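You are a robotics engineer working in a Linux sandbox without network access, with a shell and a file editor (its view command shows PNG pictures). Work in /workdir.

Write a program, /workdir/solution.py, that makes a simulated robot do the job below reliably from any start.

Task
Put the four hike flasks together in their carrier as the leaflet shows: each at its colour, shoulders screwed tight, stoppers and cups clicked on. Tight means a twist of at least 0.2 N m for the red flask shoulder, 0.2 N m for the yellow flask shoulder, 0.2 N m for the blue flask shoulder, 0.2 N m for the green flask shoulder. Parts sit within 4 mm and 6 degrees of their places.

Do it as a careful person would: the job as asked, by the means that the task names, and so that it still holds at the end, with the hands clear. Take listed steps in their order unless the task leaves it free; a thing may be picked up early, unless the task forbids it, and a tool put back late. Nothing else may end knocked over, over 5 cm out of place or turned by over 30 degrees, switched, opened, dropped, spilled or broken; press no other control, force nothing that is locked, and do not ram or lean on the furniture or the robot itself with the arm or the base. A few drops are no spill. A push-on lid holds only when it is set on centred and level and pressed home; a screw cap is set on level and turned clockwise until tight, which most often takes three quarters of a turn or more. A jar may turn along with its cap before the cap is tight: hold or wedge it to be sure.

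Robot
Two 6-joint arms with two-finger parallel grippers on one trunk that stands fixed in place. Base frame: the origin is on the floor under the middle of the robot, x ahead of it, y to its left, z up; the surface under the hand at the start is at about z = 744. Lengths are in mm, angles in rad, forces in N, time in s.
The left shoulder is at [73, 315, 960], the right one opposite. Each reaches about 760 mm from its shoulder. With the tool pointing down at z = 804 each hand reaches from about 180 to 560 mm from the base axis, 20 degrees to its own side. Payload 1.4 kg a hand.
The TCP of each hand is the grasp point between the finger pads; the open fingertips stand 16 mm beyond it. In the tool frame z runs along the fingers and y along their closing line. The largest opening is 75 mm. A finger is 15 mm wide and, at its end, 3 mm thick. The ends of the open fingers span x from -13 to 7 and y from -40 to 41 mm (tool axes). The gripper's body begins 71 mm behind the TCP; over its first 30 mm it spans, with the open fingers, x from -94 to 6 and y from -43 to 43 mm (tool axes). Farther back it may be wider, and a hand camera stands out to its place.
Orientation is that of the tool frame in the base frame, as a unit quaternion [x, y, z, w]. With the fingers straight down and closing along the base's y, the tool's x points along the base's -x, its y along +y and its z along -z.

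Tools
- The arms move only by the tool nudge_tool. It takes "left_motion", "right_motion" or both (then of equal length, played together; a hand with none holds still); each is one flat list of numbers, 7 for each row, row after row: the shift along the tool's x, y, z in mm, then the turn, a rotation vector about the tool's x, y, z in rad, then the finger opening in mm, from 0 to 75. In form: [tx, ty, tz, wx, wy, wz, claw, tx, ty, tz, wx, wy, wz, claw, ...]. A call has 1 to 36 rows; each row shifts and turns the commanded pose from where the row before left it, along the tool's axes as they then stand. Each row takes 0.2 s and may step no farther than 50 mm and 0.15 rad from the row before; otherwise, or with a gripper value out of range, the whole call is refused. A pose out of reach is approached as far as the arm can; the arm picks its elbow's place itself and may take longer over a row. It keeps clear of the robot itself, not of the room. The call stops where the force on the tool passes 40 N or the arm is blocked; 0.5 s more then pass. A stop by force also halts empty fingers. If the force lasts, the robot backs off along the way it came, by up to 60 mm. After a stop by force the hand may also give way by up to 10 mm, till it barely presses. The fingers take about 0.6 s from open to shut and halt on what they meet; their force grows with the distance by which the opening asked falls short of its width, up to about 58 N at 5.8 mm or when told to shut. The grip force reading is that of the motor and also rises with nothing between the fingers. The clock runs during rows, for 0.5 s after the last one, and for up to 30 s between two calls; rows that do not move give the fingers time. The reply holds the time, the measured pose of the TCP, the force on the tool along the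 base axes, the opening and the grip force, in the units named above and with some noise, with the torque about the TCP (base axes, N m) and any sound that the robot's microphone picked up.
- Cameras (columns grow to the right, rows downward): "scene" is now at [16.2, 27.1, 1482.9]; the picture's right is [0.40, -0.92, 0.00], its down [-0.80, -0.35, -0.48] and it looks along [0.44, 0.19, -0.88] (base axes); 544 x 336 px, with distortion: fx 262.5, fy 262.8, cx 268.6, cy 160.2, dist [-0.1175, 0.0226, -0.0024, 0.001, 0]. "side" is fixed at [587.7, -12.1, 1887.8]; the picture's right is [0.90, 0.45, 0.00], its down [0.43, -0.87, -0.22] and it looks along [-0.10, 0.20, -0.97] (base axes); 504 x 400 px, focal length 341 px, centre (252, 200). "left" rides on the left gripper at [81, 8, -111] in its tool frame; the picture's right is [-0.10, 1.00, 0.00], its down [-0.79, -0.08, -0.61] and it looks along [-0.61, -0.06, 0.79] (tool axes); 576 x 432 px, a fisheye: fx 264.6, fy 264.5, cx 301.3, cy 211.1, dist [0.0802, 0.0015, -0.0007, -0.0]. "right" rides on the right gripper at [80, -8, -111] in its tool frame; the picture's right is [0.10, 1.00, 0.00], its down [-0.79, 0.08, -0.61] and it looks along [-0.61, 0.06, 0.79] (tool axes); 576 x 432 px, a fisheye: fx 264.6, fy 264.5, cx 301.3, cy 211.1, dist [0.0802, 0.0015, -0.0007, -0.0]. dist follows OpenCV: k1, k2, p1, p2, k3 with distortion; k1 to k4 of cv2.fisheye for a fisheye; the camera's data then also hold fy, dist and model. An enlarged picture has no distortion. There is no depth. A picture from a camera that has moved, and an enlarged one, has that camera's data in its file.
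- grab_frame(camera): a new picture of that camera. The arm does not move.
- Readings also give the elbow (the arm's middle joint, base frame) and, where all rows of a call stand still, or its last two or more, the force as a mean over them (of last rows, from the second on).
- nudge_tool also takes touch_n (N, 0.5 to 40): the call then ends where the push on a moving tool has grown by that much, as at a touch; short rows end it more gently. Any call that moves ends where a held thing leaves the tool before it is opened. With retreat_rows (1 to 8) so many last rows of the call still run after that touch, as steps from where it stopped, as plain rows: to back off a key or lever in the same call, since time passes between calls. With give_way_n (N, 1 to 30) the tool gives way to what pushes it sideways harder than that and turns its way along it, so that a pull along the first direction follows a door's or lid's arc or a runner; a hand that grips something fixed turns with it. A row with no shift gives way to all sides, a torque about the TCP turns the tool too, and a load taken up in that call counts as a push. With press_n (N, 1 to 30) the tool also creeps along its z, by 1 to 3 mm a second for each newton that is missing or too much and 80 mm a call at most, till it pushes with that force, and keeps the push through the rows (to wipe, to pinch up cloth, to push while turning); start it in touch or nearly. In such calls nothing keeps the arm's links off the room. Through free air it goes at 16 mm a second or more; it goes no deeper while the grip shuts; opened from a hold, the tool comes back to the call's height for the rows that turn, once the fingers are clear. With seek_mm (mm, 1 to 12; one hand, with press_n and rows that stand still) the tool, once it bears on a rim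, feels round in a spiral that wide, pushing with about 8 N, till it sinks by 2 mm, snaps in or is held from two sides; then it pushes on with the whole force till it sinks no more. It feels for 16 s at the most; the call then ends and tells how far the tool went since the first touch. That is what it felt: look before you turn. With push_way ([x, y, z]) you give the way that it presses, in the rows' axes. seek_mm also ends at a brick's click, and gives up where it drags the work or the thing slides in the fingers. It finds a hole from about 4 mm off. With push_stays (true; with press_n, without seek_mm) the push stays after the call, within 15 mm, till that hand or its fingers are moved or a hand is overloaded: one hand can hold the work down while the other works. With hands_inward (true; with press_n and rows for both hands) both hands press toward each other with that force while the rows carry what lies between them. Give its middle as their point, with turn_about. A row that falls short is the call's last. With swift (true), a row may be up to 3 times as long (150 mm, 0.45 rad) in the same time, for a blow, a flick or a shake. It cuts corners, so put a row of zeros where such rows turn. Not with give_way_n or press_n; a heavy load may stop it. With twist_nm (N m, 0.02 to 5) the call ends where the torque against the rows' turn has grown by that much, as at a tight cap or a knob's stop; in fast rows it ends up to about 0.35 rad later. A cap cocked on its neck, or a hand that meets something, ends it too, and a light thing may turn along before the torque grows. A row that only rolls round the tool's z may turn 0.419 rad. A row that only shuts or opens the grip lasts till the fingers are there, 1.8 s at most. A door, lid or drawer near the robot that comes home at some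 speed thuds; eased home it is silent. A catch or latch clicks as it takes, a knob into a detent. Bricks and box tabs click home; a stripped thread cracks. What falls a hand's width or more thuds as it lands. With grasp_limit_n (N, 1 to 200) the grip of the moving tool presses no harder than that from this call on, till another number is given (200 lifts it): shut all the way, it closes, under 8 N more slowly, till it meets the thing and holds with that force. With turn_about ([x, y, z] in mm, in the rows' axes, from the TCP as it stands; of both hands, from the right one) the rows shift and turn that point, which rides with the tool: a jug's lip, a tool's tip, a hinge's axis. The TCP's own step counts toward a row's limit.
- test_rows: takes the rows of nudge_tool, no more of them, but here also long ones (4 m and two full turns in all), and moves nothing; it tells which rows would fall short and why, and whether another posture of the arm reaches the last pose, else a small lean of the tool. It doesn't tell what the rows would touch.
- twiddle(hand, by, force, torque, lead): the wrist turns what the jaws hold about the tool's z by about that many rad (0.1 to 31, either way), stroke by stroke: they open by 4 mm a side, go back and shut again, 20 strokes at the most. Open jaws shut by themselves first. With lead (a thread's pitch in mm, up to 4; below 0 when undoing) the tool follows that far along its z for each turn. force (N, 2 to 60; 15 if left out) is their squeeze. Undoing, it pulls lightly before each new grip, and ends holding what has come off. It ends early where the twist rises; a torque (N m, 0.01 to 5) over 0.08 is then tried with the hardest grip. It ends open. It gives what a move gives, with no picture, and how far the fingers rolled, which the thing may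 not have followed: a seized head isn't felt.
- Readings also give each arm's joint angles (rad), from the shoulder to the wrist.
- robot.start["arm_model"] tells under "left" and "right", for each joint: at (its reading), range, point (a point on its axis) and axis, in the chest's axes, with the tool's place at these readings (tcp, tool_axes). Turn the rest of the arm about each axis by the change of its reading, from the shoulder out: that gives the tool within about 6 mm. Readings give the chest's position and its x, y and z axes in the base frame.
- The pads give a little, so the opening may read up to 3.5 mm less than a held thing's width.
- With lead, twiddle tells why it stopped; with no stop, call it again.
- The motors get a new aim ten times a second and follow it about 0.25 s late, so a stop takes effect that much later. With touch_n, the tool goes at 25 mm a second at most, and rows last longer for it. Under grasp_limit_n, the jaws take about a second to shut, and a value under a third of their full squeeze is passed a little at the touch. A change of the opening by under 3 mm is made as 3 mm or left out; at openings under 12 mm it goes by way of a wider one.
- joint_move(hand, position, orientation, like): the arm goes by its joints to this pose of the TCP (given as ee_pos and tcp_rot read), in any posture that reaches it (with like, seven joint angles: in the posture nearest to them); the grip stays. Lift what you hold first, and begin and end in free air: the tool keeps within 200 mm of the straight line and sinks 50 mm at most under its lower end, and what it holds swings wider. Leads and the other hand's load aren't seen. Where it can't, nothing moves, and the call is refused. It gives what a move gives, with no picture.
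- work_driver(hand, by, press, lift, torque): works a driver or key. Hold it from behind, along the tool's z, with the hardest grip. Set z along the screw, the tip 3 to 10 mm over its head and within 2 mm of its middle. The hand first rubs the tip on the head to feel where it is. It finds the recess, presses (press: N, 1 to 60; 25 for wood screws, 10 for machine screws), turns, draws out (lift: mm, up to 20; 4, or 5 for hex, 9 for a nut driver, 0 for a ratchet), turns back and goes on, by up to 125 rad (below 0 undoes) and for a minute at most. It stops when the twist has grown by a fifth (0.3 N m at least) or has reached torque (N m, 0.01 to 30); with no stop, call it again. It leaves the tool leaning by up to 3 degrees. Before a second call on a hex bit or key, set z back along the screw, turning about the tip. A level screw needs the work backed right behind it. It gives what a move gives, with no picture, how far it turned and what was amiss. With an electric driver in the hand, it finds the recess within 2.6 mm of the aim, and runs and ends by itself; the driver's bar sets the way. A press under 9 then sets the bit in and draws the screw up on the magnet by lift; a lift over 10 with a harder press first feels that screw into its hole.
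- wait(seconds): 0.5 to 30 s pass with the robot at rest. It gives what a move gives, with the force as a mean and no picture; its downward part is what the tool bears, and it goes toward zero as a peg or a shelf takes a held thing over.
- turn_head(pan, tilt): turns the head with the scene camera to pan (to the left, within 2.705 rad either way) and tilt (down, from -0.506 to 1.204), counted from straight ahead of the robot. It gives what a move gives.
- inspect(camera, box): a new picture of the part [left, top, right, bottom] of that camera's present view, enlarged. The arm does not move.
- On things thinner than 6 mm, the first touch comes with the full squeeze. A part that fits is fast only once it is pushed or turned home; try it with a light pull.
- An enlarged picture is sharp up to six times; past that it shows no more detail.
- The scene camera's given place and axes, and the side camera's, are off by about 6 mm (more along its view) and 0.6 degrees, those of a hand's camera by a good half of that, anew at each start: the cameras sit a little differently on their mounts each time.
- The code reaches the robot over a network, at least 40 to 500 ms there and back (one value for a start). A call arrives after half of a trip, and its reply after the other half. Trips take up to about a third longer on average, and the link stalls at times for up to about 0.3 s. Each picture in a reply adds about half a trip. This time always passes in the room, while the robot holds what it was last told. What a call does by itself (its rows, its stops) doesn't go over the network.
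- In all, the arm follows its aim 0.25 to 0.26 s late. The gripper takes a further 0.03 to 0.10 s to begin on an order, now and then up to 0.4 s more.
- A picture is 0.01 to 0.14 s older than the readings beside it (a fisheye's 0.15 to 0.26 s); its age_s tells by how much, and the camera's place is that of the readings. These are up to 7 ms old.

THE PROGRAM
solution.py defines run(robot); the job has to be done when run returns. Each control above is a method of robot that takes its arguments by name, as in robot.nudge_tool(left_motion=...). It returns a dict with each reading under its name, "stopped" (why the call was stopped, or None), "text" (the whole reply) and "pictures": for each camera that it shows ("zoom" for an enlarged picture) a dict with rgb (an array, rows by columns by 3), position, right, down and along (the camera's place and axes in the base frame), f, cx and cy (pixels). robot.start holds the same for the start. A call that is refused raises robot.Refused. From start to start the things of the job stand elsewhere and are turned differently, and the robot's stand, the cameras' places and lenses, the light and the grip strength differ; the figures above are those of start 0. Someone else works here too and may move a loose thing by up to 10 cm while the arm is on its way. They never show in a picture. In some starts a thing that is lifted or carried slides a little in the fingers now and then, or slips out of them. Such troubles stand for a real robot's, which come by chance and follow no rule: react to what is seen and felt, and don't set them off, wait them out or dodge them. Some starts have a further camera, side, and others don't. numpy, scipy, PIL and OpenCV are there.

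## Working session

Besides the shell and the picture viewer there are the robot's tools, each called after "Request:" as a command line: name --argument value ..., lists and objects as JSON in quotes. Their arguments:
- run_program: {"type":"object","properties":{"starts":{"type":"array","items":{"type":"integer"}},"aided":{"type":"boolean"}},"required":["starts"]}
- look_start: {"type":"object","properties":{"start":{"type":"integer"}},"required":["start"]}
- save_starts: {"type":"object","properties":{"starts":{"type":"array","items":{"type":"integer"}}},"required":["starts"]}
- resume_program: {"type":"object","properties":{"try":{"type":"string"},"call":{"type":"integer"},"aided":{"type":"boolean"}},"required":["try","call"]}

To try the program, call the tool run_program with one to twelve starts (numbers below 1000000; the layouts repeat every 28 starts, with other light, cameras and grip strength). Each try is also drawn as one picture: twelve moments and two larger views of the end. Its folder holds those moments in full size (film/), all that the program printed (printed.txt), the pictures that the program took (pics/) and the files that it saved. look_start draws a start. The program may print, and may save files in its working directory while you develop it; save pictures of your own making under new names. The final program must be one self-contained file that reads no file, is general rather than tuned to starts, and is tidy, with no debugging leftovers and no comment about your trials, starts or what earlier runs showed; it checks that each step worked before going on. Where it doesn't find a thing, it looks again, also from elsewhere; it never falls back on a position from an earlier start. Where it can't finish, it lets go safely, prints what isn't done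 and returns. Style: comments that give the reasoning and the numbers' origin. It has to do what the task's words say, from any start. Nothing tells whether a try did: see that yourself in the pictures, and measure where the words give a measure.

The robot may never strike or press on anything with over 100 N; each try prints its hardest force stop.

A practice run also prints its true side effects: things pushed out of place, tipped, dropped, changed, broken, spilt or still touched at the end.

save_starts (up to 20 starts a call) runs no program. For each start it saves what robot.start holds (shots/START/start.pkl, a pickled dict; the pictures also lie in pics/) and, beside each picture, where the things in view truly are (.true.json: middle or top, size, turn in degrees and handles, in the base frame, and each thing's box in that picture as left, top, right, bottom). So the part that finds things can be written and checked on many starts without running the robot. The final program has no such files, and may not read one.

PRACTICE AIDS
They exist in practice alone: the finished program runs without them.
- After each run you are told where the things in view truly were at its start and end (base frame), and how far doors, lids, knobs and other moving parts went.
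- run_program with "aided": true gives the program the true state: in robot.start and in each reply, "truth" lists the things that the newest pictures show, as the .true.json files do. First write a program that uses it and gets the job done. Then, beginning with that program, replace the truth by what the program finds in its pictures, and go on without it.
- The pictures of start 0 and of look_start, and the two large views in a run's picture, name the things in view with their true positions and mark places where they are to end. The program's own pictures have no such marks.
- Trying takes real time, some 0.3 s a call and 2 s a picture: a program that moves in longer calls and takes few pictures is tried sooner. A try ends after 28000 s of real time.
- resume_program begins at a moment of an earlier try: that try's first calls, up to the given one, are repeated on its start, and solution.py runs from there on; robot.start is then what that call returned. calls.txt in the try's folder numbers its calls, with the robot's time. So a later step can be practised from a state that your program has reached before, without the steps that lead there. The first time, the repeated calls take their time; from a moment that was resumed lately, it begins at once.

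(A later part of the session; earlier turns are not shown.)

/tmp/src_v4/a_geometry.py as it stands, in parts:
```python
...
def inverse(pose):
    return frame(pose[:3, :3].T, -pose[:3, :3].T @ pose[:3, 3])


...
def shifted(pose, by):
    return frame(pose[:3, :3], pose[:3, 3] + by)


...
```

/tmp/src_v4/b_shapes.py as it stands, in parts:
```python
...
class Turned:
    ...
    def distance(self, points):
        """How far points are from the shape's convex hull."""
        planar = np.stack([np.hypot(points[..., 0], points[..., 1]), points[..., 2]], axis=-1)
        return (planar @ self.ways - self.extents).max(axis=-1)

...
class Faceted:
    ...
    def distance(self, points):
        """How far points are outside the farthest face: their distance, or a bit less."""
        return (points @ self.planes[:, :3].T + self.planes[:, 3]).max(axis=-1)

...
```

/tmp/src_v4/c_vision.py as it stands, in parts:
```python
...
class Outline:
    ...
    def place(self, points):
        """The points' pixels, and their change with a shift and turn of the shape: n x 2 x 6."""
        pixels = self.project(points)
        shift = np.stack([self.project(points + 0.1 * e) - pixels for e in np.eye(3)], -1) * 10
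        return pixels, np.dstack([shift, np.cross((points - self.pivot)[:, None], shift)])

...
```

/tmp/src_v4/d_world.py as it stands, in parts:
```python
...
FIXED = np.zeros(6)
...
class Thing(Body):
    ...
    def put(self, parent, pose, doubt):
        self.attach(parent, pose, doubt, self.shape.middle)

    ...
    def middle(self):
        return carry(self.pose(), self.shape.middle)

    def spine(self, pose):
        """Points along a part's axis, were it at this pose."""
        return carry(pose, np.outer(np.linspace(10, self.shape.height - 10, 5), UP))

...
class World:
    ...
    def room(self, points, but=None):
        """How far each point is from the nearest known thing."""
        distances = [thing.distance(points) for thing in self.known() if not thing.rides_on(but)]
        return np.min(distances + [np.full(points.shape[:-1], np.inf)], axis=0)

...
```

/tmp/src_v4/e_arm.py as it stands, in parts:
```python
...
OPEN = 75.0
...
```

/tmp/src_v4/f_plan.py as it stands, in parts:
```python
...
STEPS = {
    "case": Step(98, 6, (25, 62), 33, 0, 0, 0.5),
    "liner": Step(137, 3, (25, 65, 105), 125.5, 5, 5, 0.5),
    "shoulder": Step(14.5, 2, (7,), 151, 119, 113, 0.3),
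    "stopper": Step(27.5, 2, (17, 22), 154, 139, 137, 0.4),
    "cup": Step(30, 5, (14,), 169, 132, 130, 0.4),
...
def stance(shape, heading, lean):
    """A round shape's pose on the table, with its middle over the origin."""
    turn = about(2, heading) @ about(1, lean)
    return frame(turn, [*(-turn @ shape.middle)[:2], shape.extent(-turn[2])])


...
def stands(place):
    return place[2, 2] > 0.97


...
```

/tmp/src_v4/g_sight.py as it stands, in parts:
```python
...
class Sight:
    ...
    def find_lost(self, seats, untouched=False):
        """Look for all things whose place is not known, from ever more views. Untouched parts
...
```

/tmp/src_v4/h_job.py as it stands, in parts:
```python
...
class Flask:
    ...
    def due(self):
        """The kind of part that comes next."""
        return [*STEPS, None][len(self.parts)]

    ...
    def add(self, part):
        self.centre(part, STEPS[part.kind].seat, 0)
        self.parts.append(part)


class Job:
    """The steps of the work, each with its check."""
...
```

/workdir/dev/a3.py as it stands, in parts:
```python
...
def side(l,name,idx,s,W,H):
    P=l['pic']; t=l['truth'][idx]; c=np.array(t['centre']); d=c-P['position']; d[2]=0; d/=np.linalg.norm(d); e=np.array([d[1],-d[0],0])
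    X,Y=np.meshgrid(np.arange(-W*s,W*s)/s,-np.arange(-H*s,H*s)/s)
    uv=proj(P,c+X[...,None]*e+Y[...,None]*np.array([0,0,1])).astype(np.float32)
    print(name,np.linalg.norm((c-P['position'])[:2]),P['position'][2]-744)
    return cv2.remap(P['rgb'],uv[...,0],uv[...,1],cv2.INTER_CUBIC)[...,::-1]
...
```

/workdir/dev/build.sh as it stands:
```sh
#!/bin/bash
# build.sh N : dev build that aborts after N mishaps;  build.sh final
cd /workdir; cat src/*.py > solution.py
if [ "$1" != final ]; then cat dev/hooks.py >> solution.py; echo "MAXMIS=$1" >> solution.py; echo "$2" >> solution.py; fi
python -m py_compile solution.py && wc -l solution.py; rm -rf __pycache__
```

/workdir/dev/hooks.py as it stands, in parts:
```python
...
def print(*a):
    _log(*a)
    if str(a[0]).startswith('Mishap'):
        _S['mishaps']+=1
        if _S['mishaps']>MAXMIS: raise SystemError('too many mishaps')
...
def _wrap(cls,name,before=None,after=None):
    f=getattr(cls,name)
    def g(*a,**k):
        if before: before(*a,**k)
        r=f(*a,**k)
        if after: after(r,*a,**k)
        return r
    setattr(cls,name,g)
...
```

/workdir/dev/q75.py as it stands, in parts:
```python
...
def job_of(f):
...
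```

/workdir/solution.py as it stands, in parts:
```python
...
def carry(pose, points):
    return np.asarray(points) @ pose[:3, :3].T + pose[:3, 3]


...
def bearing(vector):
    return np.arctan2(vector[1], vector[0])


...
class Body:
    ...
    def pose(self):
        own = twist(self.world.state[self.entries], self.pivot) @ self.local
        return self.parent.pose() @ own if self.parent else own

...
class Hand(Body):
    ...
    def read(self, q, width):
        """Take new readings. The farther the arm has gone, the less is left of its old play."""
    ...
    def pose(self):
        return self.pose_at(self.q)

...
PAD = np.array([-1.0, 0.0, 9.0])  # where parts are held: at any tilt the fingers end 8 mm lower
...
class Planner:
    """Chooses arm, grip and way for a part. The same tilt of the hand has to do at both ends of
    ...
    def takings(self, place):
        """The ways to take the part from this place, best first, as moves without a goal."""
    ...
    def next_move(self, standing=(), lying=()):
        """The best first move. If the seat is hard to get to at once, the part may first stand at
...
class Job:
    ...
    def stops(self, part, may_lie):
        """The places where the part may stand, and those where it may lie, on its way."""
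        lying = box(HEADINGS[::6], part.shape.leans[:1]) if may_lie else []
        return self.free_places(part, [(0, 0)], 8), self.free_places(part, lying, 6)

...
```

View /tmp/m4.png

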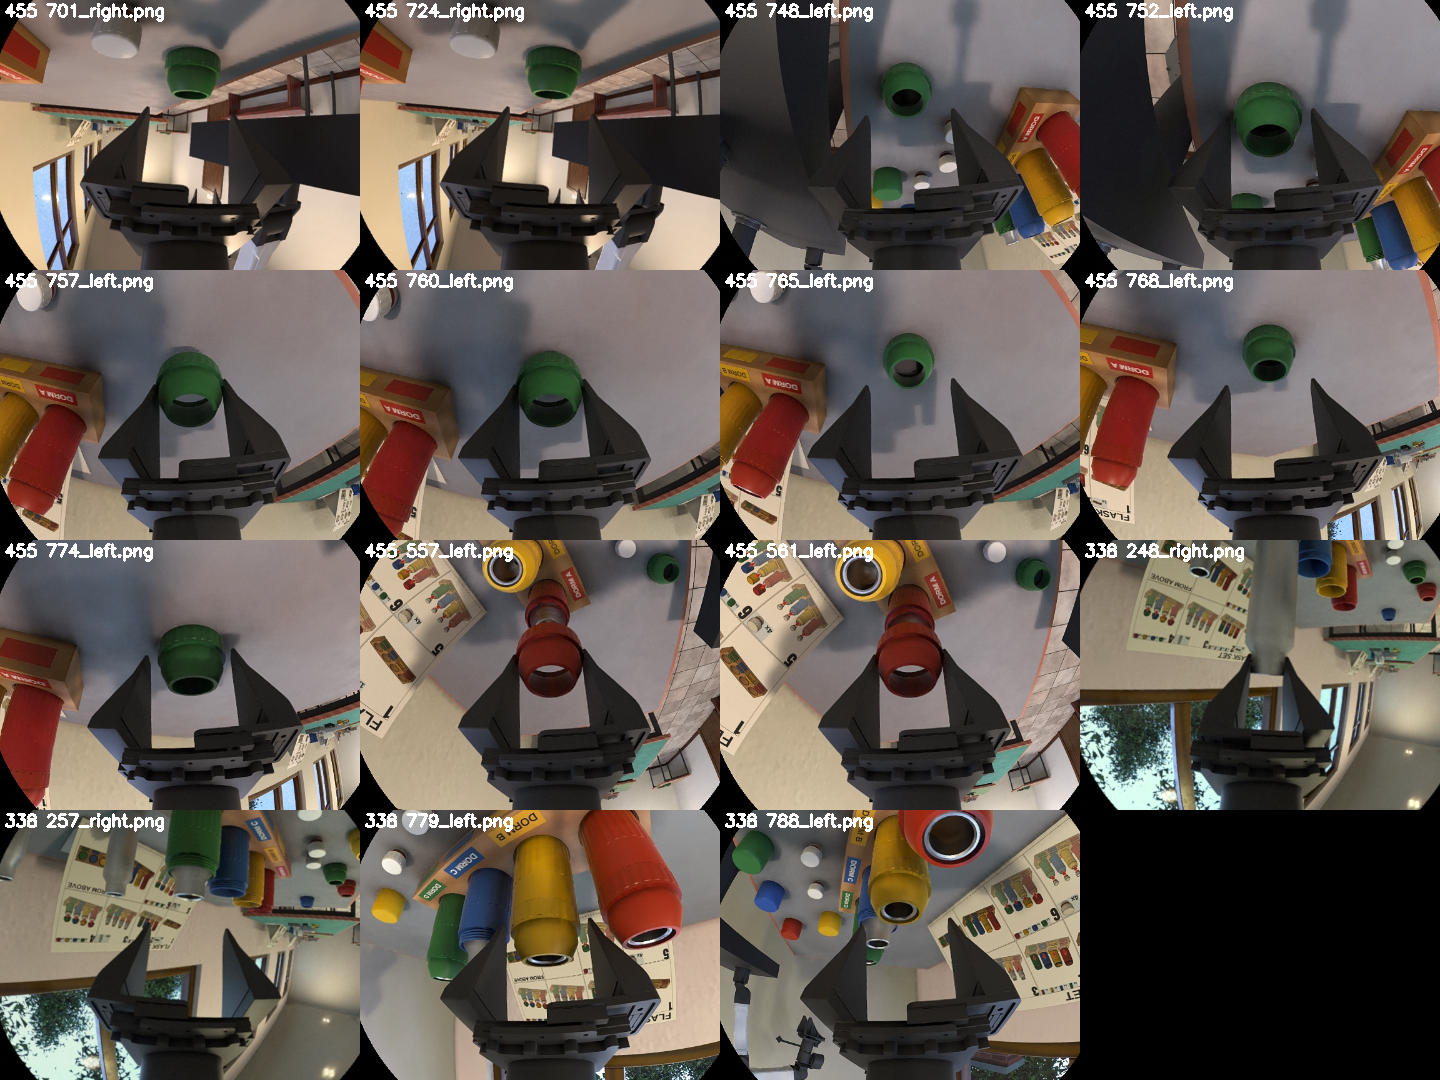

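Request:
run_program --starts '[484,513,542,571,600,629]'

```text
start 484: the program ran to its end; ended at 2352 s after 938 calls; force stops 0; side effects: none; picture: runs/065_start484/film.png
truly, at the start (base frame, mm): flask carrier middle [501.0, 144.0, 757.0], turned -94.0 degrees; red flask case middle [562.0, 397.0, 800.0], turned -58.0 degrees; flask liner middle [625.0, -232.0, 810.0], turned 104.0 degrees; yellow flask case middle [518.0, 546.0, 800.0], turned -94.0 degrees; flask liner middle [546.0, -152.0, 810.0], turned -131.0 degrees; blue flask case middle [678.0, 410.0, 800.0], turned -76.0 degrees; flask liner middle [614.0, 17.0, 810.0], turned 12.0 degrees; green flask case middle [622.0, 238.0, 800.0], turned 134.0 degrees; flask liner middle [510.0, -293.0, 810.0], turned 37.0 degrees; red flask shoulder middle [339.0, 423.0, 757.0], turned 148.0 degrees; flask stopper middle [411.0, 280.0, 752.0], turned -109.0 degrees; red flask cup middle [369.0, -252.0, 761.0], turned -55.0 degrees; yellow flask shoulder middle [298.0, 198.0, 757.0], turned -112.0 degrees; flask stopper middle [397.0, 214.0, 752.0], turned -81.0 degrees; yellow flask cup middle [436.0, -123.0, 761.0], turned 75.0 degrees; blue flask shoulder middle [359.0, 618.0, 757.0], turned -50.0 degrees
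truly, at the end (base frame, mm): flask carrier middle [501.0, 144.0, 757.0], turned -94.0 degrees; red flask case middle [520.0, 264.0, 807.0], turned 88.0 degrees; flask liner middle [520.0, 264.0, 822.0], turned -14.0 degrees; yellow flask case middle [514.0, 184.0, 807.0], turned 78.0 degrees; flask liner middle [514.0, 184.0, 822.0], turned 31.0 degrees; blue flask case middle [508.0, 104.0, 807.0], turned 10.0 degrees; flask liner middle [508.0, 104.0, 822.0], turned 149.0 degrees; green flask case middle [502.0, 23.0, 807.0], turned -11.0 degrees; flask liner middle [502.0, 23.0, 822.0], turned -23.0 degrees; red flask shoulder middle [520.0, 264.0, 877.0], turned -107.0 degrees; flask stopper middle [508.0, 104.0, 896.0], turned -134.0 degrees; red flask cup middle [520.0, 264.0, 898.0], turned -39.0 degrees; yellow flask shoulder middle [514.0, 184.0, 877.0], turned 71.0 degrees; flask stopper middle [514.0, 184.0, 896.0], turned -112.0 degrees; yellow flask cup middle [514.0, 184.0, 898.0], turned 63.0 degrees; blue flask shoulder middle [508.0, 104.0, 877.0], turned 38.0 degrees
The red shoulder is tightened with 0.50 N m.
The blue shoulder is tightened with 0.58 N m.
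The yellow shoulder is tightened with 0.40 N m.
The green shoulder is tightened with 0.44 N m.
The red flask is done.
The yellow flask is done.
The blue flask is done.
The green flask is done.

start 513: the program ran to its end; ended at 2434 s after 991 calls; force stops 0; side effects: none; picture: runs/065_start513/film.png
truly, at the start (base frame, mm): flask carrier middle [557.0, 277.0, 755.0], turned -87.0 degrees; red flask case middle [474.0, 515.0, 797.0], turned -17.0 degrees; flask liner middle [543.0, -13.0, 808.0], turned -114.0 degrees; yellow flask case middle [672.0, 317.0, 797.0], turned 98.0 degrees; flask liner middle [518.0, -193.0, 808.0], turned 14.0 degrees; blue flask case middle [602.0, 789.0, 797.0], turned -73.0 degrees; flask liner middle [595.0, -107.0, 808.0], turned 30.0 degrees; green flask case middle [658.0, 586.0, 797.0], turned 176.0 degrees; flask liner middle [697.0, -11.0, 808.0], turned -17.0 degrees; red flask shoulder middle [375.0, 554.0, 755.0], turned -103.0 degrees; flask stopper middle [437.0, 421.0, 750.0], turned -81.0 degrees; red flask cup middle [407.0, -104.0, 758.0], turned -101.0 degrees; yellow flask shoulder middle [331.0, 359.0, 755.0], turned 3.0 degrees; flask stopper middle [424.0, 347.0, 750.0], turned -94.0 degrees; yellow flask cup middle [421.0, -16.0, 758.0], turned -79.0 degrees; blue flask shoulder middle [314.0, 661.0, 755.0], turned -97.0 degrees
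truly, at the end (base frame, mm): flask carrier middle [557.0, 277.0, 755.0], turned -87.0 degrees; red flask case middle [560.0, 398.0, 804.0], turned -166.0 degrees; flask liner middle [573.0, 158.0, 820.0], turned 168.0 degrees; yellow flask case middle [566.0, 318.0, 804.0], turned 10.0 degrees; flask liner middle [560.0, 398.0, 820.0], turned -52.0 degrees; blue flask case middle [569.0, 239.0, 804.0], turned 5.0 degrees; flask liner middle [569.0, 238.0, 820.0], turned -121.0 degrees; green flask case middle [573.0, 159.0, 804.0], turned 41.0 degrees; flask liner middle [566.0, 318.0, 820.0], turned -130.0 degrees; red flask shoulder middle [560.0, 398.0, 875.0], turned 91.0 degrees; flask stopper middle [560.0, 398.0, 894.0], turned -85.0 degrees; red flask cup middle [560.0, 398.0, 896.0], turned -10.0 degrees; yellow flask shoulder middle [566.0, 318.0, 875.0], turned -179.0 degrees; flask stopper middle [573.0, 158.0, 894.0], turned -121.0 degrees; yellow flask cup middle [566.0, 318.0, 896.0], turned 2.0 degrees; blue flask shoulder middle [569.0, 239.0, 875.0], turned 31.0 degrees
The red shoulder is tightened with 0.46 N m.
The blue shoulder is tightened with 0.43 N m.
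The yellow shoulder is tightened with 0.47 N m.
The green shoulder is tightened with 0.44 N m.
The red flask is done.
The yellow flask is done.
The blue flask is done.
The green flask is done.

start 542: the program ran to its end; ended at 3100 s after 1171 calls; force stops 0; side effects: none; picture: runs/065_start542/film.png
truly, at the start (base frame, mm): flask carrier middle [594.0, 191.0, 769.0], turned -92.0 degrees; red flask case middle [597.0, 504.0, 811.0], turned -19.0 degrees; flask liner middle [713.0, 172.0, 822.0], turned -113.0 degrees; yellow flask case middle [560.0, 631.0, 811.0], turned 144.0 degrees; flask liner middle [579.0, -226.0, 822.0], turned 169.0 degrees; blue flask case middle [718.0, 463.0, 811.0], turned 92.0 degrees; flask liner middle [660.0, -89.0, 822.0], turned 38.0 degrees; green flask case middle [422.0, 658.0, 811.0], turned -140.0 degrees; flask liner middle [420.0, -118.0, 822.0], turned 100.0 degrees; red flask shoulder middle [368.0, 479.0, 769.0], turned -1.0 degrees; flask stopper middle [482.0, 323.0, 764.0], turned -99.0 degrees; red flask cup middle [487.0, -257.0, 772.0], turned -16.0 degrees; yellow flask shoulder middle [411.0, 258.0, 769.0], turned -75.0 degrees; flask stopper middle [454.0, 105.0, 764.0], turned -98.0 degrees; yellow flask cup middle [323.0, -77.0, 772.0], turned 10.0 degrees; blue flask shoulder middle [484.0, 525.0, 769.0], turned -95.0 degrees
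truly, at the end (base frame, mm): flask carrier middle [593.0, 191.0, 769.0], turned -92.0 degrees; red flask case middle [608.0, 311.0, 818.0], turned -141.0 degrees; flask liner middle [600.0, 151.0, 834.0], turned 107.0 degrees; yellow flask case middle [604.0, 232.0, 818.0], turned 37.0 degrees; flask liner middle [609.0, 311.0, 834.0], turned 149.0 degrees; blue flask case middle [600.0, 151.0, 818.0], turned -42.0 degrees; flask liner middle [604.0, 231.0, 834.0], turned -71.0 degrees; green flask case middle [597.0, 71.0, 818.0], turned 50.0 degrees; flask liner middle [598.0, 72.0, 834.0], turned 25.0 degrees; red flask shoulder middle [608.0, 311.0, 889.0], turned -136.0 degrees; flask stopper middle [598.0, 72.0, 908.0], turned -132.0 degrees; red flask cup middle [608.0, 311.0, 909.0], turned 0.0 degrees; yellow flask shoulder middle [604.0, 232.0, 889.0], turned -173.0 degrees; flask stopper middle [600.0, 151.0, 908.0], turned -87.0 degrees; yellow flask cup middle [604.0, 232.0, 909.0], turned 57.0 degrees; blue flask shoulder middle [601.0, 151.0, 889.0], turned 102.0 degrees
The red shoulder is tightened with 0.44 N m.
The yellow shoulder is tightened with 0.48 N m.
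The blue shoulder is tightened with 0.46 N m.
The green shoulder is tightened with 0.49 N m.
Mishap: the stopper did not click.
The red flask is done.
The yellow flask is done.
The blue flask is done.
The green flask is done.

start 571: the program ran to its end; ended at 614 s after 322 calls; force stops 0; side effects: none; picture: runs/065_start571/film.png
truly, at the start (base frame, mm): flask carrier middle [564.0, 183.0, 766.0], turned -94.0 degrees; red flask case middle [532.0, 427.0, 809.0], turned -112.0 degrees; flask liner middle [654.0, -100.0, 819.0], turned 138.0 degrees; yellow flask case middle [686.0, 232.0, 809.0], turned 124.0 degrees; flask liner middle [513.0, -95.0, 819.0], turned 133.0 degrees; blue flask case middle [465.0, 535.0, 809.0], turned -61.0 degrees; flask liner middle [449.0, -315.0, 819.0], turned -75.0 degrees; green flask case middle [745.0, 436.0, 809.0], turned 117.0 degrees; flask liner middle [773.0, -224.0, 819.0], turned -130.0 degrees; red flask shoulder middle [367.0, 520.0, 766.0], turned 110.0 degrees; flask stopper middle [448.0, 277.0, 761.0], turned -95.0 degrees; red flask cup middle [386.0, -225.0, 770.0], turned 27.0 degrees; yellow flask shoulder middle [345.0, 274.0, 766.0], turned -50.0 degrees; flask stopper middle [466.0, 206.0, 761.0], turned -8.0 degrees; yellow flask cup middle [408.0, -72.0, 770.0], turned -93.0 degrees; blue flask shoulder middle [496.0, 666.0, 766.0], turned -24.0 degrees
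truly, at the end (base frame, mm): flask carrier middle [564.0, 183.0, 766.0], turned -94.0 degrees; red flask case middle [583.0, 302.0, 816.0], turned -134.0 degrees; flask liner middle [654.0, -100.0, 819.0], turned 138.0 degrees; yellow flask case middle [694.0, 318.0, 776.0], turned -59.0 degrees; flask liner middle [513.0, -95.0, 819.0], turned 133.0 degrees; blue flask case middle [571.0, 142.0, 816.0], turned -108.0 degrees; flask liner middle [449.0, -315.0, 819.0], turned -75.0 degrees; green flask case middle [566.0, 63.0, 816.0], turned 128.0 degrees; flask liner middle [773.0, -224.0, 819.0], turned -130.0 degrees; red flask shoulder middle [367.0, 520.0, 766.0], turned 110.0 degrees; flask stopper middle [448.0, 277.0, 761.0], turned -95.0 degrees; red flask cup middle [386.0, -225.0, 770.0], turned 27.0 degrees; yellow flask shoulder middle [345.0, 274.0, 766.0], turned -50.0 degrees; flask stopper middle [466.0, 206.0, 761.0], turned -8.0 degrees; yellow flask cup middle [408.0, -72.0, 770.0], turned -93.0 degrees; blue flask shoulder middle [496.0, 666.0, 766.0], turned -24.0 degrees
Mishap: the left arm stopped in row 12 (left hand): the held thing left the tool; the commanded pose is now the measured one.
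Mishap: none of the parts that are due can be found and reached.
Mishap: none of the parts that are due can be found and reached.
Mishap: none of the parts that are due can be found and reached.
Mishap: none of the parts that are due can be found and reached.
Mishap: none of the parts that are due can be found and reached.
Mishap: none of the parts that are due can be found and reached.
Mishap: none of the parts that are due can be found and reached.
The red flask still lacks: liner, shoulder, stopper, cup.
The yellow flask still lacks: case, liner, shoulder, stopper, cup.
The blue flask still lacks: liner, shoulder, stopper, cup.
The green flask still lacks: liner, shoulder, stopper, cup.

start 600: the program ran to its end; ended at 3051 s after 1056 calls; force stops 0; side effects: none; picture: runs/065_start600/film.png
truly, at the start (base frame, mm): flask carrier middle [558.0, 103.0, 759.0], turned -96.0 degrees; red flask case middle [488.0, 442.0, 801.0], turned 3.0 degrees; flask liner middle [534.0, -269.0, 812.0], turned 145.0 degrees; yellow flask case middle [686.0, 276.0, 801.0], turned 81.0 degrees; flask liner middle [685.0, -25.0, 812.0], turned 85.0 degrees; blue flask case middle [555.0, 546.0, 801.0], turned -102.0 degrees; flask liner middle [650.0, -222.0, 812.0], turned 166.0 degrees; green flask case middle [747.0, 523.0, 801.0], turned -150.0 degrees; flask liner middle [453.0, -117.0, 812.0], turned -3.0 degrees; red flask shoulder middle [389.0, 482.0, 759.0], turned -48.0 degrees; flask stopper middle [484.0, 291.0, 754.0], turned -93.0 degrees; red flask cup middle [354.0, -219.0, 762.0], turned -171.0 degrees; yellow flask shoulder middle [373.0, 216.0, 759.0], turned -63.0 degrees; flask stopper middle [478.0, 225.0, 754.0],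 turned -86.0 degrees; yellow flask cup middle [348.0, -113.0, 762.0], turned 87.0 degrees; blue flask shoulder middle [422.0, 579.0, 759.0], turned -100.0 degrees
truly, at the end (base frame, mm): flask carrier middle [558.0, 103.0, 759.0], turned -96.0 degrees; red flask case middle [579.0, 222.0, 808.0], turned -164.0 degrees; flask liner middle [562.0, 62.0, 824.0], turned 68.0 degrees; yellow flask case middle [572.0, 142.0, 808.0], turned -153.0 degrees; flask liner middle [572.0, 142.0, 824.0], turned -75.0 degrees; blue flask case middle [563.0, 63.0, 808.0], turned 88.0 degrees; flask liner middle [579.0, 222.0, 824.0], turned 76.0 degrees; green flask case middle [555.0, -18.0, 808.0], turned 75.0 degrees; flask liner middle [555.0, -17.0, 824.0], turned -93.0 degrees; red flask shoulder middle [579.0, 222.0, 879.0], turned 137.0 degrees; flask stopper middle [562.0, 62.0, 898.0], turned -116.0 degrees; red flask cup middle [579.0, 222.0, 899.0], turned -157.0 degrees; yellow flask shoulder middle [572.0, 142.0, 879.0], turned 123.0 degrees; flask stopper middle [579.0, 222.0, 898.0], turned -93.0 degrees; yellow flask cup middle [572.0, 142.0, 899.0], turned 112.0 degrees; blue flask shoulder middle [563.0, 63.0, 879.0], turned 82.0 degrees
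The red shoulder is tightened with 0.44 N m.
The yellow shoulder is tightened with 0.45 N m.
The blue shoulder is tightened with 0.52 N m.
The green shoulder is tightened with 0.42 N m.
The red flask is done.
The yellow flask is done.
The blue flask is done.
The green flask is done.

start 629: the program ran to its end; ended at 2479 s after 984 calls; force stops 0; side effects: none; picture: runs/065_start629/film.png
truly, at the start (base frame, mm): flask carrier middle [559.0, 249.0, 766.0], turned 100.0 degrees; red flask case middle [481.0, 648.0, 808.0], turned 83.0 degrees; flask liner middle [590.0, -17.0, 819.0], turned -83.0 degrees; yellow flask case middle [432.0, 508.0, 808.0], turned -86.0 degrees; flask liner middle [523.0, 8.0, 819.0], turned -170.0 degrees; blue flask case middle [654.0, 709.0, 808.0], turned 53.0 degrees; flask liner middle [575.0, -240.0, 819.0], turned 28.0 degrees; green flask case middle [374.0, 714.0, 808.0], turned 161.0 degrees; flask liner middle [579.0, -145.0, 819.0], turned 167.0 degrees; red flask shoulder middle [328.0, 520.0, 766.0], turned -54.0 degrees; flask stopper middle [381.0, 386.0, 761.0], turned -125.0 degrees; red flask cup middle [489.0, -148.0, 769.0], turned 86.0 degrees; yellow flask shoulder middle [306.0, 319.0, 766.0], turned 77.0 degrees; flask stopper middle [394.0, 277.0, 761.0], turned -155.0 degrees; yellow flask cup middle [398.0, -45.0, 769.0], turned 125.0 degrees; blue flask shoulder middle [306.0, 620.0, 766.0], turned -99.0 degrees
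truly, at the end (base frame, mm): flask carrier middle [558.0, 249.0, 766.0], turned 99.0 degrees; red flask case middle [568.0, 130.0, 815.0], turned -104.0 degrees; flask liner middle [556.0, 209.0, 831.0], turned 113.0 degrees; yellow flask case middle [556.0, 209.0, 815.0], turned 68.0 degrees; flask liner middle [568.0, 129.0, 831.0], turned 98.0 degrees; blue flask case middle [542.0, 286.0, 815.0], turned 123.0 degrees; flask liner middle [528.0, 366.0, 831.0], turned -100.0 degrees; green flask case middle [529.0, 366.0, 815.0], turned -77.0 degrees; flask liner middle [542.0, 285.0, 831.0], turned -6.0 degrees; red flask shoulder middle [568.0, 130.0, 886.0], turned 142.0 degrees; flask stopper middle [568.0, 129.0, 905.0], turned -179.0 degrees; red flask cup middle [568.0, 130.0, 907.0], turned 83.0 degrees; yellow flask shoulder middle [556.0, 209.0, 886.0], turned -157.0 degrees; flask stopper middle [556.0, 209.0, 905.0], turned 177.0 degrees; yellow flask cup middle [556.0, 209.0, 907.0], turned 128.0 degrees; blue flask shoulder middle [542.0, 286.0, 886.0], turned 2.0 degrees
The green shoulder is tightened with 0.43 N m.
The blue shoulder is tightened with 0.46 N m.
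The yellow shoulder is tightened with 0.57 N m.
The red shoulder is tightened with 0.51 N m.
The red flask is done.
The yellow flask is done.
The blue flask is done.
The green flask is done.
```

View /workdir/runs/065_start571/film.png

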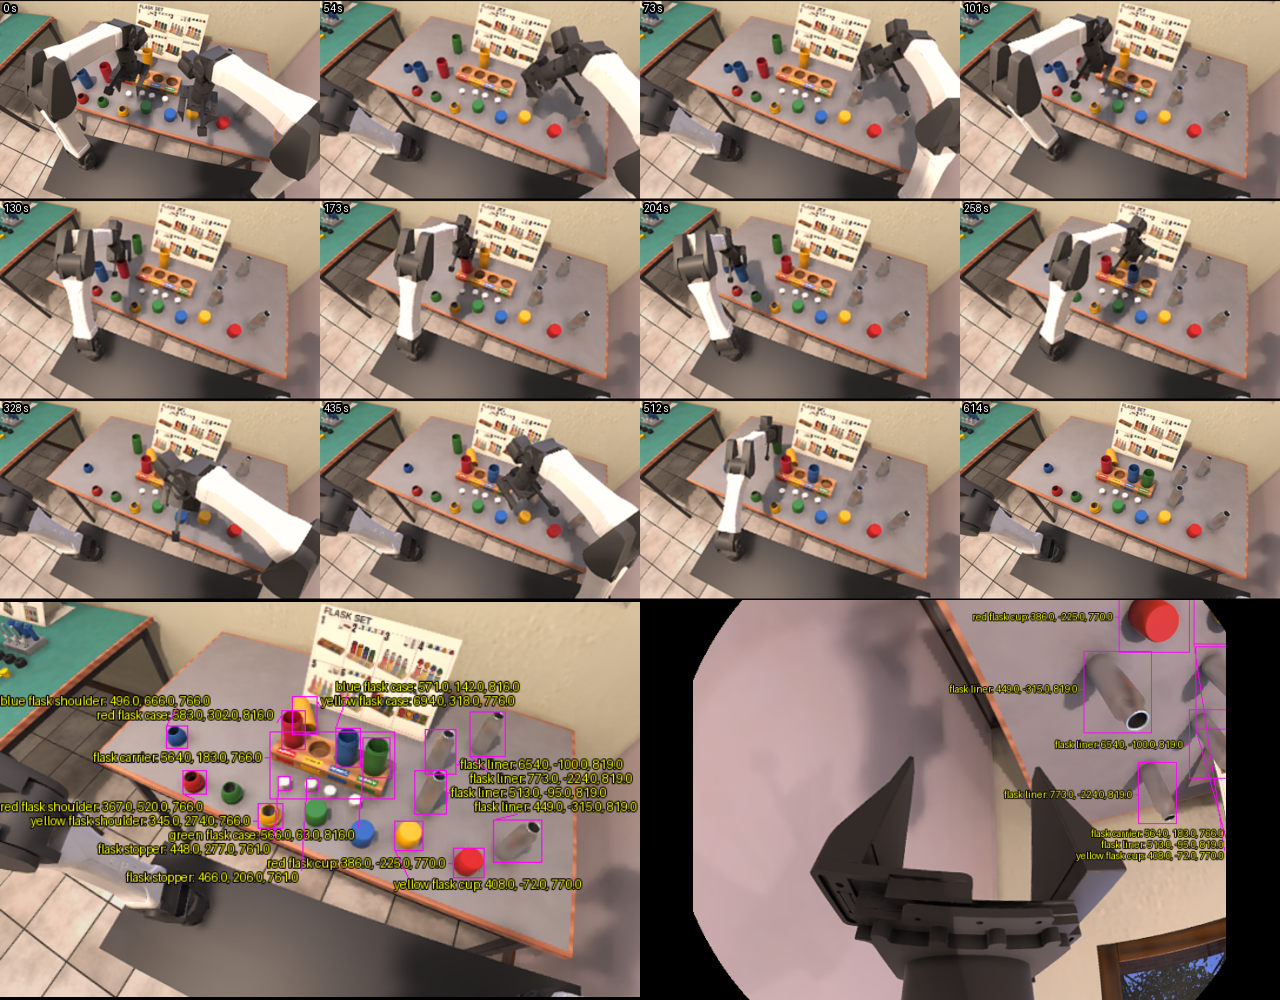

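```bash
cd /workdir; awk '$4=="turn_head" || $4=="wait"' runs/065_start571/calls.txt | tr '\n' ';'; echo; sed -n 48,150p runs/065_start571/calls.txt | awk '{printf "%s:%.0f%s ", $1,$2-t,substr($4,1,1); t=$2}'; cat dev/q75.py | head -30
```

```text
5 15.0 s turn_head;121 295.0 s wait;128 311.1 s turn_head;253 580.1 s turn_head;263 585.5 s turn_head;273 590.8 s turn_head;283 596.0 s turn_head;293 601.4 s turn_head;303 606.7 s turn_head;313 612.1 s turn_head;
48:116n 49:0g 50:3j 51:4n 52:0g 53:4n 54:2n 55:4n 56:0g 57:2n 58:2n 59:1j 60:3n 61:0g 62:1g 63:2n 64:3n 65:4n 66:0g 67:4n 68:4n 69:0g 70:4n 71:0g 72:4n 73:5n 74:5n 75:4n 76:2n 77:2n 78:3n 79:0g 80:2j 81:4n 82:0g 83:4n 84:3n 85:4n 86:0g 87:4n 88:3n 89:2n 90:2n 91:1j 92:6n 93:0g 94:1g 95:2n 96:4n 97:4n 98:0g 99:4n 100:0g 101:6n 102:5n 103:4n 104:1n 105:2n 106:3n 107:0g 108:2j 109:3n 110:0g 111:4n 112:3n 113:4n 114:0g 115:4n 116:3n 117:2n 118:2n 119:1j 120:4n 121:6w 122:1j 123:2n 124:2n 125:1j 126:8n 127:1n 128:1t 129:0i 130:0i 131:0i 132:0i 133:0i 134:0i 135:0i 136:0i 137:0i 138:3j 139:6n 140:0g 141:2j 142:4n 143:0g 144:2j 145:4n 146:0g 147:2j 148:3n 149:0g 150:2j exec(open('dev/load.py').read())
def job_of(f):
    d=pickle.load(open(f,'rb')); j=Job.__new__(Job); r=j.rig=Rig.__new__(Rig); w=j.world=r.world=World(); r.arms=[Arm(r,w.hands[s]) for s in('right','left')]
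    B=[w.table,w.head,w.carrier,w.leaflet]+w.parts+[b for h in w.hands.values() for b in(h,h.camera,h.gripper)]
    w.state,w.covariance=d['x'],d['P']
    for b,(p,l,v) in zip(B,d['B']): b.parent,b.local,b.pivot=(None if p is None else B[p]),l,v
    j.flasks=[Flask(w,c) for c in COLOURS]
    for p in d['F']:
        if p: j.flasks[COLOURS.index(B[p[0]].colour)].parts=[B[i] for i in p]
    j.table_edges=d['E']; j.sight=Sight(r); return j
if __name__=='__main__':
  for f in('runs/056_start75/state0140.pkl','runs/056_start47/state0156.pkl'):
    j=job_of(f); w=j.world; fl=j.flasks[0]; part=w.parts[8]; st=STEPS['shoulder']; print(fl.place(113)[:3,3])
    for arm in j.rig.arms:
        print(arm.side,arm.hand.error(),arm.hand.shift())
        for tilt in(.7,.8,.9,1,1.1,1.2):
            g=grip_at(st.grip,tilt); room=Room(arm.hand,75,[part,*fl.parts]); out=[]
            for rise in(73,10):
                c=room.costs(part.shape,fl.place(113),g,rise); out.append({int(round(np.degrees(h))):round(float(x),1) for h,x in zip(HEADINGS,c) if x<99})
            print(tilt,*out)
```

```bash
cd /workdir; dev/build.sh 1 "upto('case')"; grep -l "left the tool\|left the fingers" runs/*/printed.txt runs/*/log.txt 2>/dev/null | tr '\n' ' '
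```

```text
2269 solution.py
runs/043_start15/printed.txt runs/043_start18/printed.txt runs/050_start22/printed.txt runs/065_start571/printed.txt runs/031_start1/log.txt runs/032_start13/log.txt runs/039_start1/log.txt runs/040_start1/log.txt runs/040_start62/log.txt runs/040_start66/log.txt runs/041_start13/log.txt runs/049_start72/log.txt 
```

Request:
run_program --starts '[571]' --aided true

```text
start 571: the program ran to its end; ended at 389 s after 160 calls; force stops 0; side effects: none; picture: runs/066_start571/film.png
truly, at the start (base frame, mm): flask carrier middle [564.0, 183.0, 766.0], turned -94.0 degrees; red flask case middle [532.0, 427.0, 809.0], turned -112.0 degrees; flask liner middle [654.0, -100.0, 819.0], turned 138.0 degrees; yellow flask case middle [686.0, 232.0, 809.0], turned 124.0 degrees; flask liner middle [513.0, -95.0, 819.0], turned 133.0 degrees; blue flask case middle [465.0, 535.0, 809.0], turned -61.0 degrees; flask liner middle [449.0, -315.0, 819.0], turned -75.0 degrees; green flask case middle [745.0, 436.0, 809.0], turned 117.0 degrees; flask liner middle [773.0, -224.0, 819.0], turned -130.0 degrees; red flask shoulder middle [367.0, 520.0, 766.0], turned 110.0 degrees; flask stopper middle [448.0, 277.0, 761.0], turned -95.0 degrees; red flask cup middle [386.0, -225.0, 770.0], turned 27.0 degrees; yellow flask shoulder middle [345.0, 274.0, 766.0], turned -50.0 degrees; flask stopper middle [466.0, 206.0, 761.0], turned -8.0 degrees; yellow flask cup middle [408.0, -72.0, 770.0], turned -93.0 degrees; blue flask shoulder middle [496.0, 666.0, 766.0], turned -24.0 degrees
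truly, at the end (base frame, mm): flask carrier middle [564.0, 183.0, 766.0], turned -94.0 degrees; red flask case middle [582.0, 301.0, 816.0], turned -129.0 degrees; flask liner middle [654.0, -100.0, 819.0], turned 138.0 degrees; yellow flask case middle [576.0, 222.0, 816.0], turned 67.0 degrees; flask liner middle [513.0, -95.0, 819.0], turned 133.0 degrees; blue flask case middle [571.0, 143.0, 816.0], turned -105.0 degrees; flask liner middle [449.0, -315.0, 819.0], turned -75.0 degrees; green flask case middle [565.0, 62.0, 816.0], turned 135.0 degrees; flask liner middle [773.0, -224.0, 819.0], turned -130.0 degrees; red flask shoulder middle [367.0, 520.0, 766.0], turned 110.0 degrees; flask stopper middle [448.0, 277.0, 761.0], turned -95.0 degrees; red flask cup middle [386.0, -225.0, 770.0], turned 27.0 degrees; yellow flask shoulder middle [345.0, 274.0, 766.0], turned -50.0 degrees; flask stopper middle [466.0, 206.0, 761.0], turned -8.0 degrees; yellow flask cup middle [408.0, -72.0, 770.0], turned -93.0 degrees; blue flask shoulder middle [496.0, 666.0, 766.0], turned -24.0 degrees
enough
[1, 1, 1, 1] mishaps 0 real 305 cpu 54 MB 349 1 1 2
```

```bash
cd /workdir; ls runs/066_start571/*.pkl; grep MOVE runs/066_start571/log.txt; cat >> dev/hooks.py <<'E'
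def after_drop(i):
    "dev only: resume with a saved state in which part i has since been dropped; arms parked"
    fit=Job.fit_one
    Job.fit_one=lambda j,k,e:fit(j,k,e) if any(f.due()==k for f in j.flasks) else None
    def a(r,j,e):
        for arm in j.rig.arms: arm.aim,arm.parked,arm.opening,arm.sag=None,True,OPEN,np.zeros(6)
        j.world.parts[i].parent=None; j.sight.find_lost(j.seats)
    _wrap(Job,'survey',after=a)
E
f=$(ls runs/066_start571/state*.pkl | sed -n 3p); dev/build.sh 0 "upto('case'); RESUME='/workdir/$f'; after_drop(1)"
```

```text
runs/066_start571/snap.pkl
runs/066_start571/state0049.pkl
runs/066_start571/state0077.pkl
runs/066_start571/state0103.pkl
runs/066_start571/state0128.pkl
49/115 MOVE red case -> red left tilt 0.5 cost 0.8 real 96
77/182 MOVE blue case -> blue left tilt 0.5 cost 0.8 real 148
103/247 MOVE yellow case -> yellow left tilt 0.7 cost 4.3 real 196
128/307 MOVE green case -> green left tilt 1.0 cost 7.3 real 247
2277 solution.py
```

Request:
resume_program --try "065_start571" --call 127 --aided true

```text
start 571: the program ran to its end; ended at 588 s after 130 calls; force stops 0; side effects: none; picture: runs/067_start571/film.png
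truly, at the start (base frame, mm): flask carrier middle [564.0, 183.0, 766.0], turned -94.0 degrees; red flask case middle [532.0, 427.0, 809.0], turned -112.0 degrees; flask liner middle [654.0, -100.0, 819.0], turned 138.0 degrees; yellow flask case middle [686.0, 232.0, 809.0], turned 124.0 degrees; flask liner middle [513.0, -95.0, 819.0], turned 133.0 degrees; blue flask case middle [465.0, 535.0, 809.0], turned -61.0 degrees; flask liner middle [449.0, -315.0, 819.0], turned -75.0 degrees; green flask case middle [745.0, 436.0, 809.0], turned 117.0 degrees; flask liner middle [773.0, -224.0, 819.0], turned -130.0 degrees; red flask shoulder middle [367.0, 520.0, 766.0], turned 110.0 degrees; flask stopper middle [448.0, 277.0, 761.0], turned -95.0 degrees; red flask cup middle [386.0, -225.0, 770.0], turned 27.0 degrees; yellow flask shoulder middle [345.0, 274.0, 766.0], turned -50.0 degrees; flask stopper middle [466.0, 206.0, 761.0], turned -8.0 degrees; yellow flask cup middle [408.0, -72.0, 770.0], turned -93.0 degrees; blue flask shoulder middle [496.0, 666.0, 766.0], turned -24.0 degrees
truly, at the end (base frame, mm): flask carrier middle [564.0, 183.0, 766.0], turned -94.0 degrees; red flask case middle [583.0, 302.0, 816.0], turned -134.0 degrees; flask liner middle [654.0, -100.0, 819.0], turned 138.0 degrees; yellow flask case middle [694.0, 318.0, 776.0], turned -59.0 degrees; flask liner middle [513.0, -95.0, 819.0], turned 133.0 degrees; blue flask case middle [572.0, 142.0, 816.0], turned -106.0 degrees; flask liner middle [449.0, -315.0, 819.0], turned -75.0 degrees; green flask case middle [566.0, 63.0, 816.0], turned 139.0 degrees; flask liner middle [773.0, -224.0, 819.0], turned -130.0 degrees; red flask shoulder middle [367.0, 520.0, 766.0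], turned 110.0 degrees; flask stopper middle [448.0, 277.0, 761.0], turned -95.0 degrees; red flask cup middle [386.0, -225.0, 770.0], turned 27.0 degrees; yellow flask shoulder middle [345.0, 274.0, 766.0], turned -50.0 degrees; flask stopper middle [466.0, 206.0, 761.0], turned -8.0 degrees; yellow flask cup middle [408.0, -72.0, 770.0], turned -93.0 degrees; blue flask shoulder middle [496.0, 666.0, 766.0], turned -24.0 degrees
too many mishaps
[1, 0, 1, 1] mishaps 1 real 402 cpu 57 MB 794 1 1 2
```

```bash
cd /workdir; cp /tmp/final_v4.py solution.py; ls runs/067_start571/*.pkl; grep -E "FREE|MOVE|Mishap" runs/067_start571/log.txt; cat > dev/q571.py <<'E'
__name__='x'; exec(open('dev/q75.py').read())
f=sorted(glob.glob('runs/067_start571/state*.pkl'))[-1]
j=job_of(f); w=j.world; part=w.parts[1]; fl=j.flasks[1]
print(part.pose()[:3,3],part.pose()[:3,2],'leaflet',w.leaflet.pose()[:3,3],bearing(w.leaflet.pose()[:3,0]))
def tk(tag):
    t=time.time(); P=Planner(j.rig.arms,part,fl); T=P.takings(part.pose()); t=time.time()-t
    m=P.next_move(*j.stops(part,True))
    print(tag,len(T),'%.1fs'%t,[(round(m.cost,1),m.arm.side[0],round(float(np.arccos(-m.tool[2,2])),2),round(carry(m.grip,PAD)[2])) for m in T[:3]],'move',round(m.cost,1))
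tk('all')
for other in (w.parts[0],w.parts[2],w.leaflet,w.carrier):
    known=w.known; w.known=lambda:[t for t in known() if t is not other]; tk('without %s'%other); del w.known
E
python dev/q571.py; sed -n 134,166p src/b_shapes.py
```

```text
runs/067_start571/close0196.pkl
runs/067_start571/snap.pkl
runs/067_start571/state0196.pkl
runs/067_start571/state0232.pkl
148/382   FREE 26 12 yellow case est[696. 317. 771.] err[ 1.6 -1.3 -4.6] tilt 88.2/90 1.77/88 1.56/94 0.61/117
196/485   FREE 28 11 yellow case est[699. 317. 774.] err[ 5.1 -1.2 -1.7] tilt 92.3/90 1.58/93 1.36/87 -0.11/180
196/485 MOVE green case -> green left tilt 1.0 cost 7.3 real 316
232/588 Mishap: none of the parts that are due can be found and reached.
[645.22 287.28 774.13] [ 0.86  0.51 -0.02] leaflet [764.51 150.55 744.17] -0.11714680539284776
all 0 0.2s [] move inf
without red case 7 0.2s [(np.float64(2.2), 'l', 0.73, 62), (np.float64(3.9), 'l', 0.65, 62), (np.float64(4.0), 'l', 0.77, 98)] move 13.3
without blue case 0 0.2s [] move inf
without leaflet 0 0.2s [] move inf
without carrier 2 0.2s [(np.float64(7.1), 'l', 0.91, 62), (np.float64(10.9), 'l', 1.09, 62)] move 19.3
class Carrier(Faceted):
    """The wooden block: four wells of radius 30.5 with a 2 mm chamfer, a label before each."""

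    def __init__(self):
        def loop(xs, first, second):
            return [(xs[i], *(first, second)[j])
                    for i, j in ((0, 0), (1, 0), (1, 1), (0, 1), (0, 0))]
        lines, labels = [loop((-165, 165), (-54, 40), (54, 40))], {}
        for colour, (x, _, _) in WELLS.items():
            lines.append(loop((x - 28, x + 28), (-49.5, 40.3), (-28.5, 40.3)))
            lines.append(loop((x - 28, x + 28), (-54.3, 10), (-54.3, 30)))
            labels[colour] = np.array(box(x + np.linspace(-24, 24, 5), (-46.5, -31.5), [40.3]))
        # The solid ends below the chamfers, so that it does not hide their lower edges.
        super().__init__(box((-165, 165), (-54, 54), (0, 38)), lines, labels)

    def contour(self, eye, step):
        pieces = [super().contour(eye, 1.5 * step)]
        out, tangents = circle(1.0, 0.0, np.arange(0, 2 * np.pi, step / 32.5))
        for x, y, _ in WELLS.values():
            rim = np.array([x, y, 40]) + 32.5 * out
            faces_eye = ((eye - rim) * (UP - out)).sum(axis=1) > 0
            pieces.append((rim - 2 * faces_eye[:, None] * (out + UP), tangents))
        return [np.vstack(part) for part in zip(*pieces)]


def leaflet_board():
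    """The leaning board, with its foot along y: its edges and the rules of its 4 x 2 panels."""
    lean = about(1, 0.54)
    lines = [[(0, -212, z), (0, 212, z)] for z in (0, 139, 271.5, 302)]
    lines += [[(0, y, 8), (0, y, 271)] for y in (-212, -101.5, 0, 101.5, 212)]
    corners = box((0, 4), (-212, 212), (0, 302))
    return Faceted(np.array(corners) @ lean.T, np.array(lines, float) @ lean.T)
```

```bash
cd /workdir; cat > dev/mc.py <<'E'
_main=__name__=='__main__'; __name__='x'; exec(open('dev/q75.py').read())
import re
def layouts():
    L={}
    for d in sorted(glob.glob('runs/0[3-6]*')):
        S=sorted(glob.glob(d+'/state*.pkl'))
        if not S: continue
        try: j=job_of(S[0])
        except Exception as e: continue
        if all(p.parent is j.world.table and stands(p.pose()) for p in j.world.parts) and j.world.leaflet.parent: L[int(re.findall(r'start(\d+)',d)[0])%28]=S[0]
    return L
def scene(f,seed):
    "a job in which a part has just been dropped"
    R=np.random.default_rng(seed); j=job_of(f); w=j.world; K=list(STEPS); k=R.integers(5); n=R.integers(4)
    for kind in K[:k+1]:
        F=sorted(j.flasks,key=lambda f:-f.distance()) if kind in('liner','stopper') else [j.flasks[i] for i in R.permutation(4)]
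        for i,fl in enumerate(F):
            C=[p for p in w.parts if p.kind==kind and p.parent is w.table and p.colour in(fl.colour,'grey')]; p=C[R.integers(len(C))]
            if kind==K[k] and i==n: break
            fl.add(p)
    a,b=p.middle(),fl.place(0)[:3,3]; z=w.table.pose()[2,3]; sh=p.shape
    while 1:
        at=a+(b-a)*np.clip(R.uniform(-.1,1.1),0,1)+R.normal(0,55,3); at[2]=z
        lean=sh.leans[0] if kind in('case','liner') else R.choice([sh.leans[0],0,np.pi],p=[.6,.2,.2])
        pose=shifted(stance(sh,R.uniform(0,6.3),lean),at)
        if w.room(p.spine(pose),p).min()>sh.radius-1 and carry(inverse(w.leaflet.pose()),at)[0]<0 and at[0]>200: break
    p.put(w.table,pose,FIXED); return j,p,fl
if _main:
    L=layouts(); half=int(sys.argv[1]); out=[]
    if half==0: print(sorted(L))
    pickle.dump(L,open('dev/layouts.pkl','wb'))
    for lay,f in L.items():
        for s in range(half,60,2):
            seed=1000*lay+s; j,p,fl=scene(f,seed); T=Planner(j.rig.arms,p,fl).takings(p.pose())
            out.append((f,seed,p.kind,T[0].cost if T else np.inf,p.middle(),j.world.carrier.middle(),p.pose()[2,2]))
    pickle.dump(out,open('/tmp/mc%d.pkl'%half,'wb'))
E
time (python dev/mc.py 0 & python dev/mc.py 1; wait); cat > dev/mcs.py <<'E'
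import pickle,numpy as np
O=pickle.load(open('/tmp/mc0.pkl','rb'))+pickle.load(open('/tmp/mc1.pkl','rb'))
for k in('case','liner','shoulder','stopper','cup'):
    A=[o for o in O if o[2]==k]; B=[o for o in A if o[4][0]>o[5][0] and abs(o[4][1]-o[5][1])<200]
    print(k,len(A),'no taking',sum(o[3]==np.inf for o in A),'>12:',sum(12<o[3]<np.inf for o in A),'| behind',len(B),'of them none',sum(o[3]==np.inf for o in B))
E
python dev/mcs.py
```

```text
[0, 1, 2, 3, 4, 5, 6, 7, 8, 9, 10, 11, 12, 13, 14, 15, 16, 18, 19, 22, 24, 26]
case 239 no taking 19 >12: 0 | behind 33 of them none 10
liner 279 no taking 27 >12: 4 | behind 55 of them none 26
shoulder 280 no taking 6 >12: 3 | behind 9 of them none 5
stopper 264 no taking 32 >12: 4 | behind 26 of them none 21
cup 258 no taking 5 >12: 1 | behind 9 of them none 5
real	4m48.452s
user	9m27.851s
sys	0m0.505s
```

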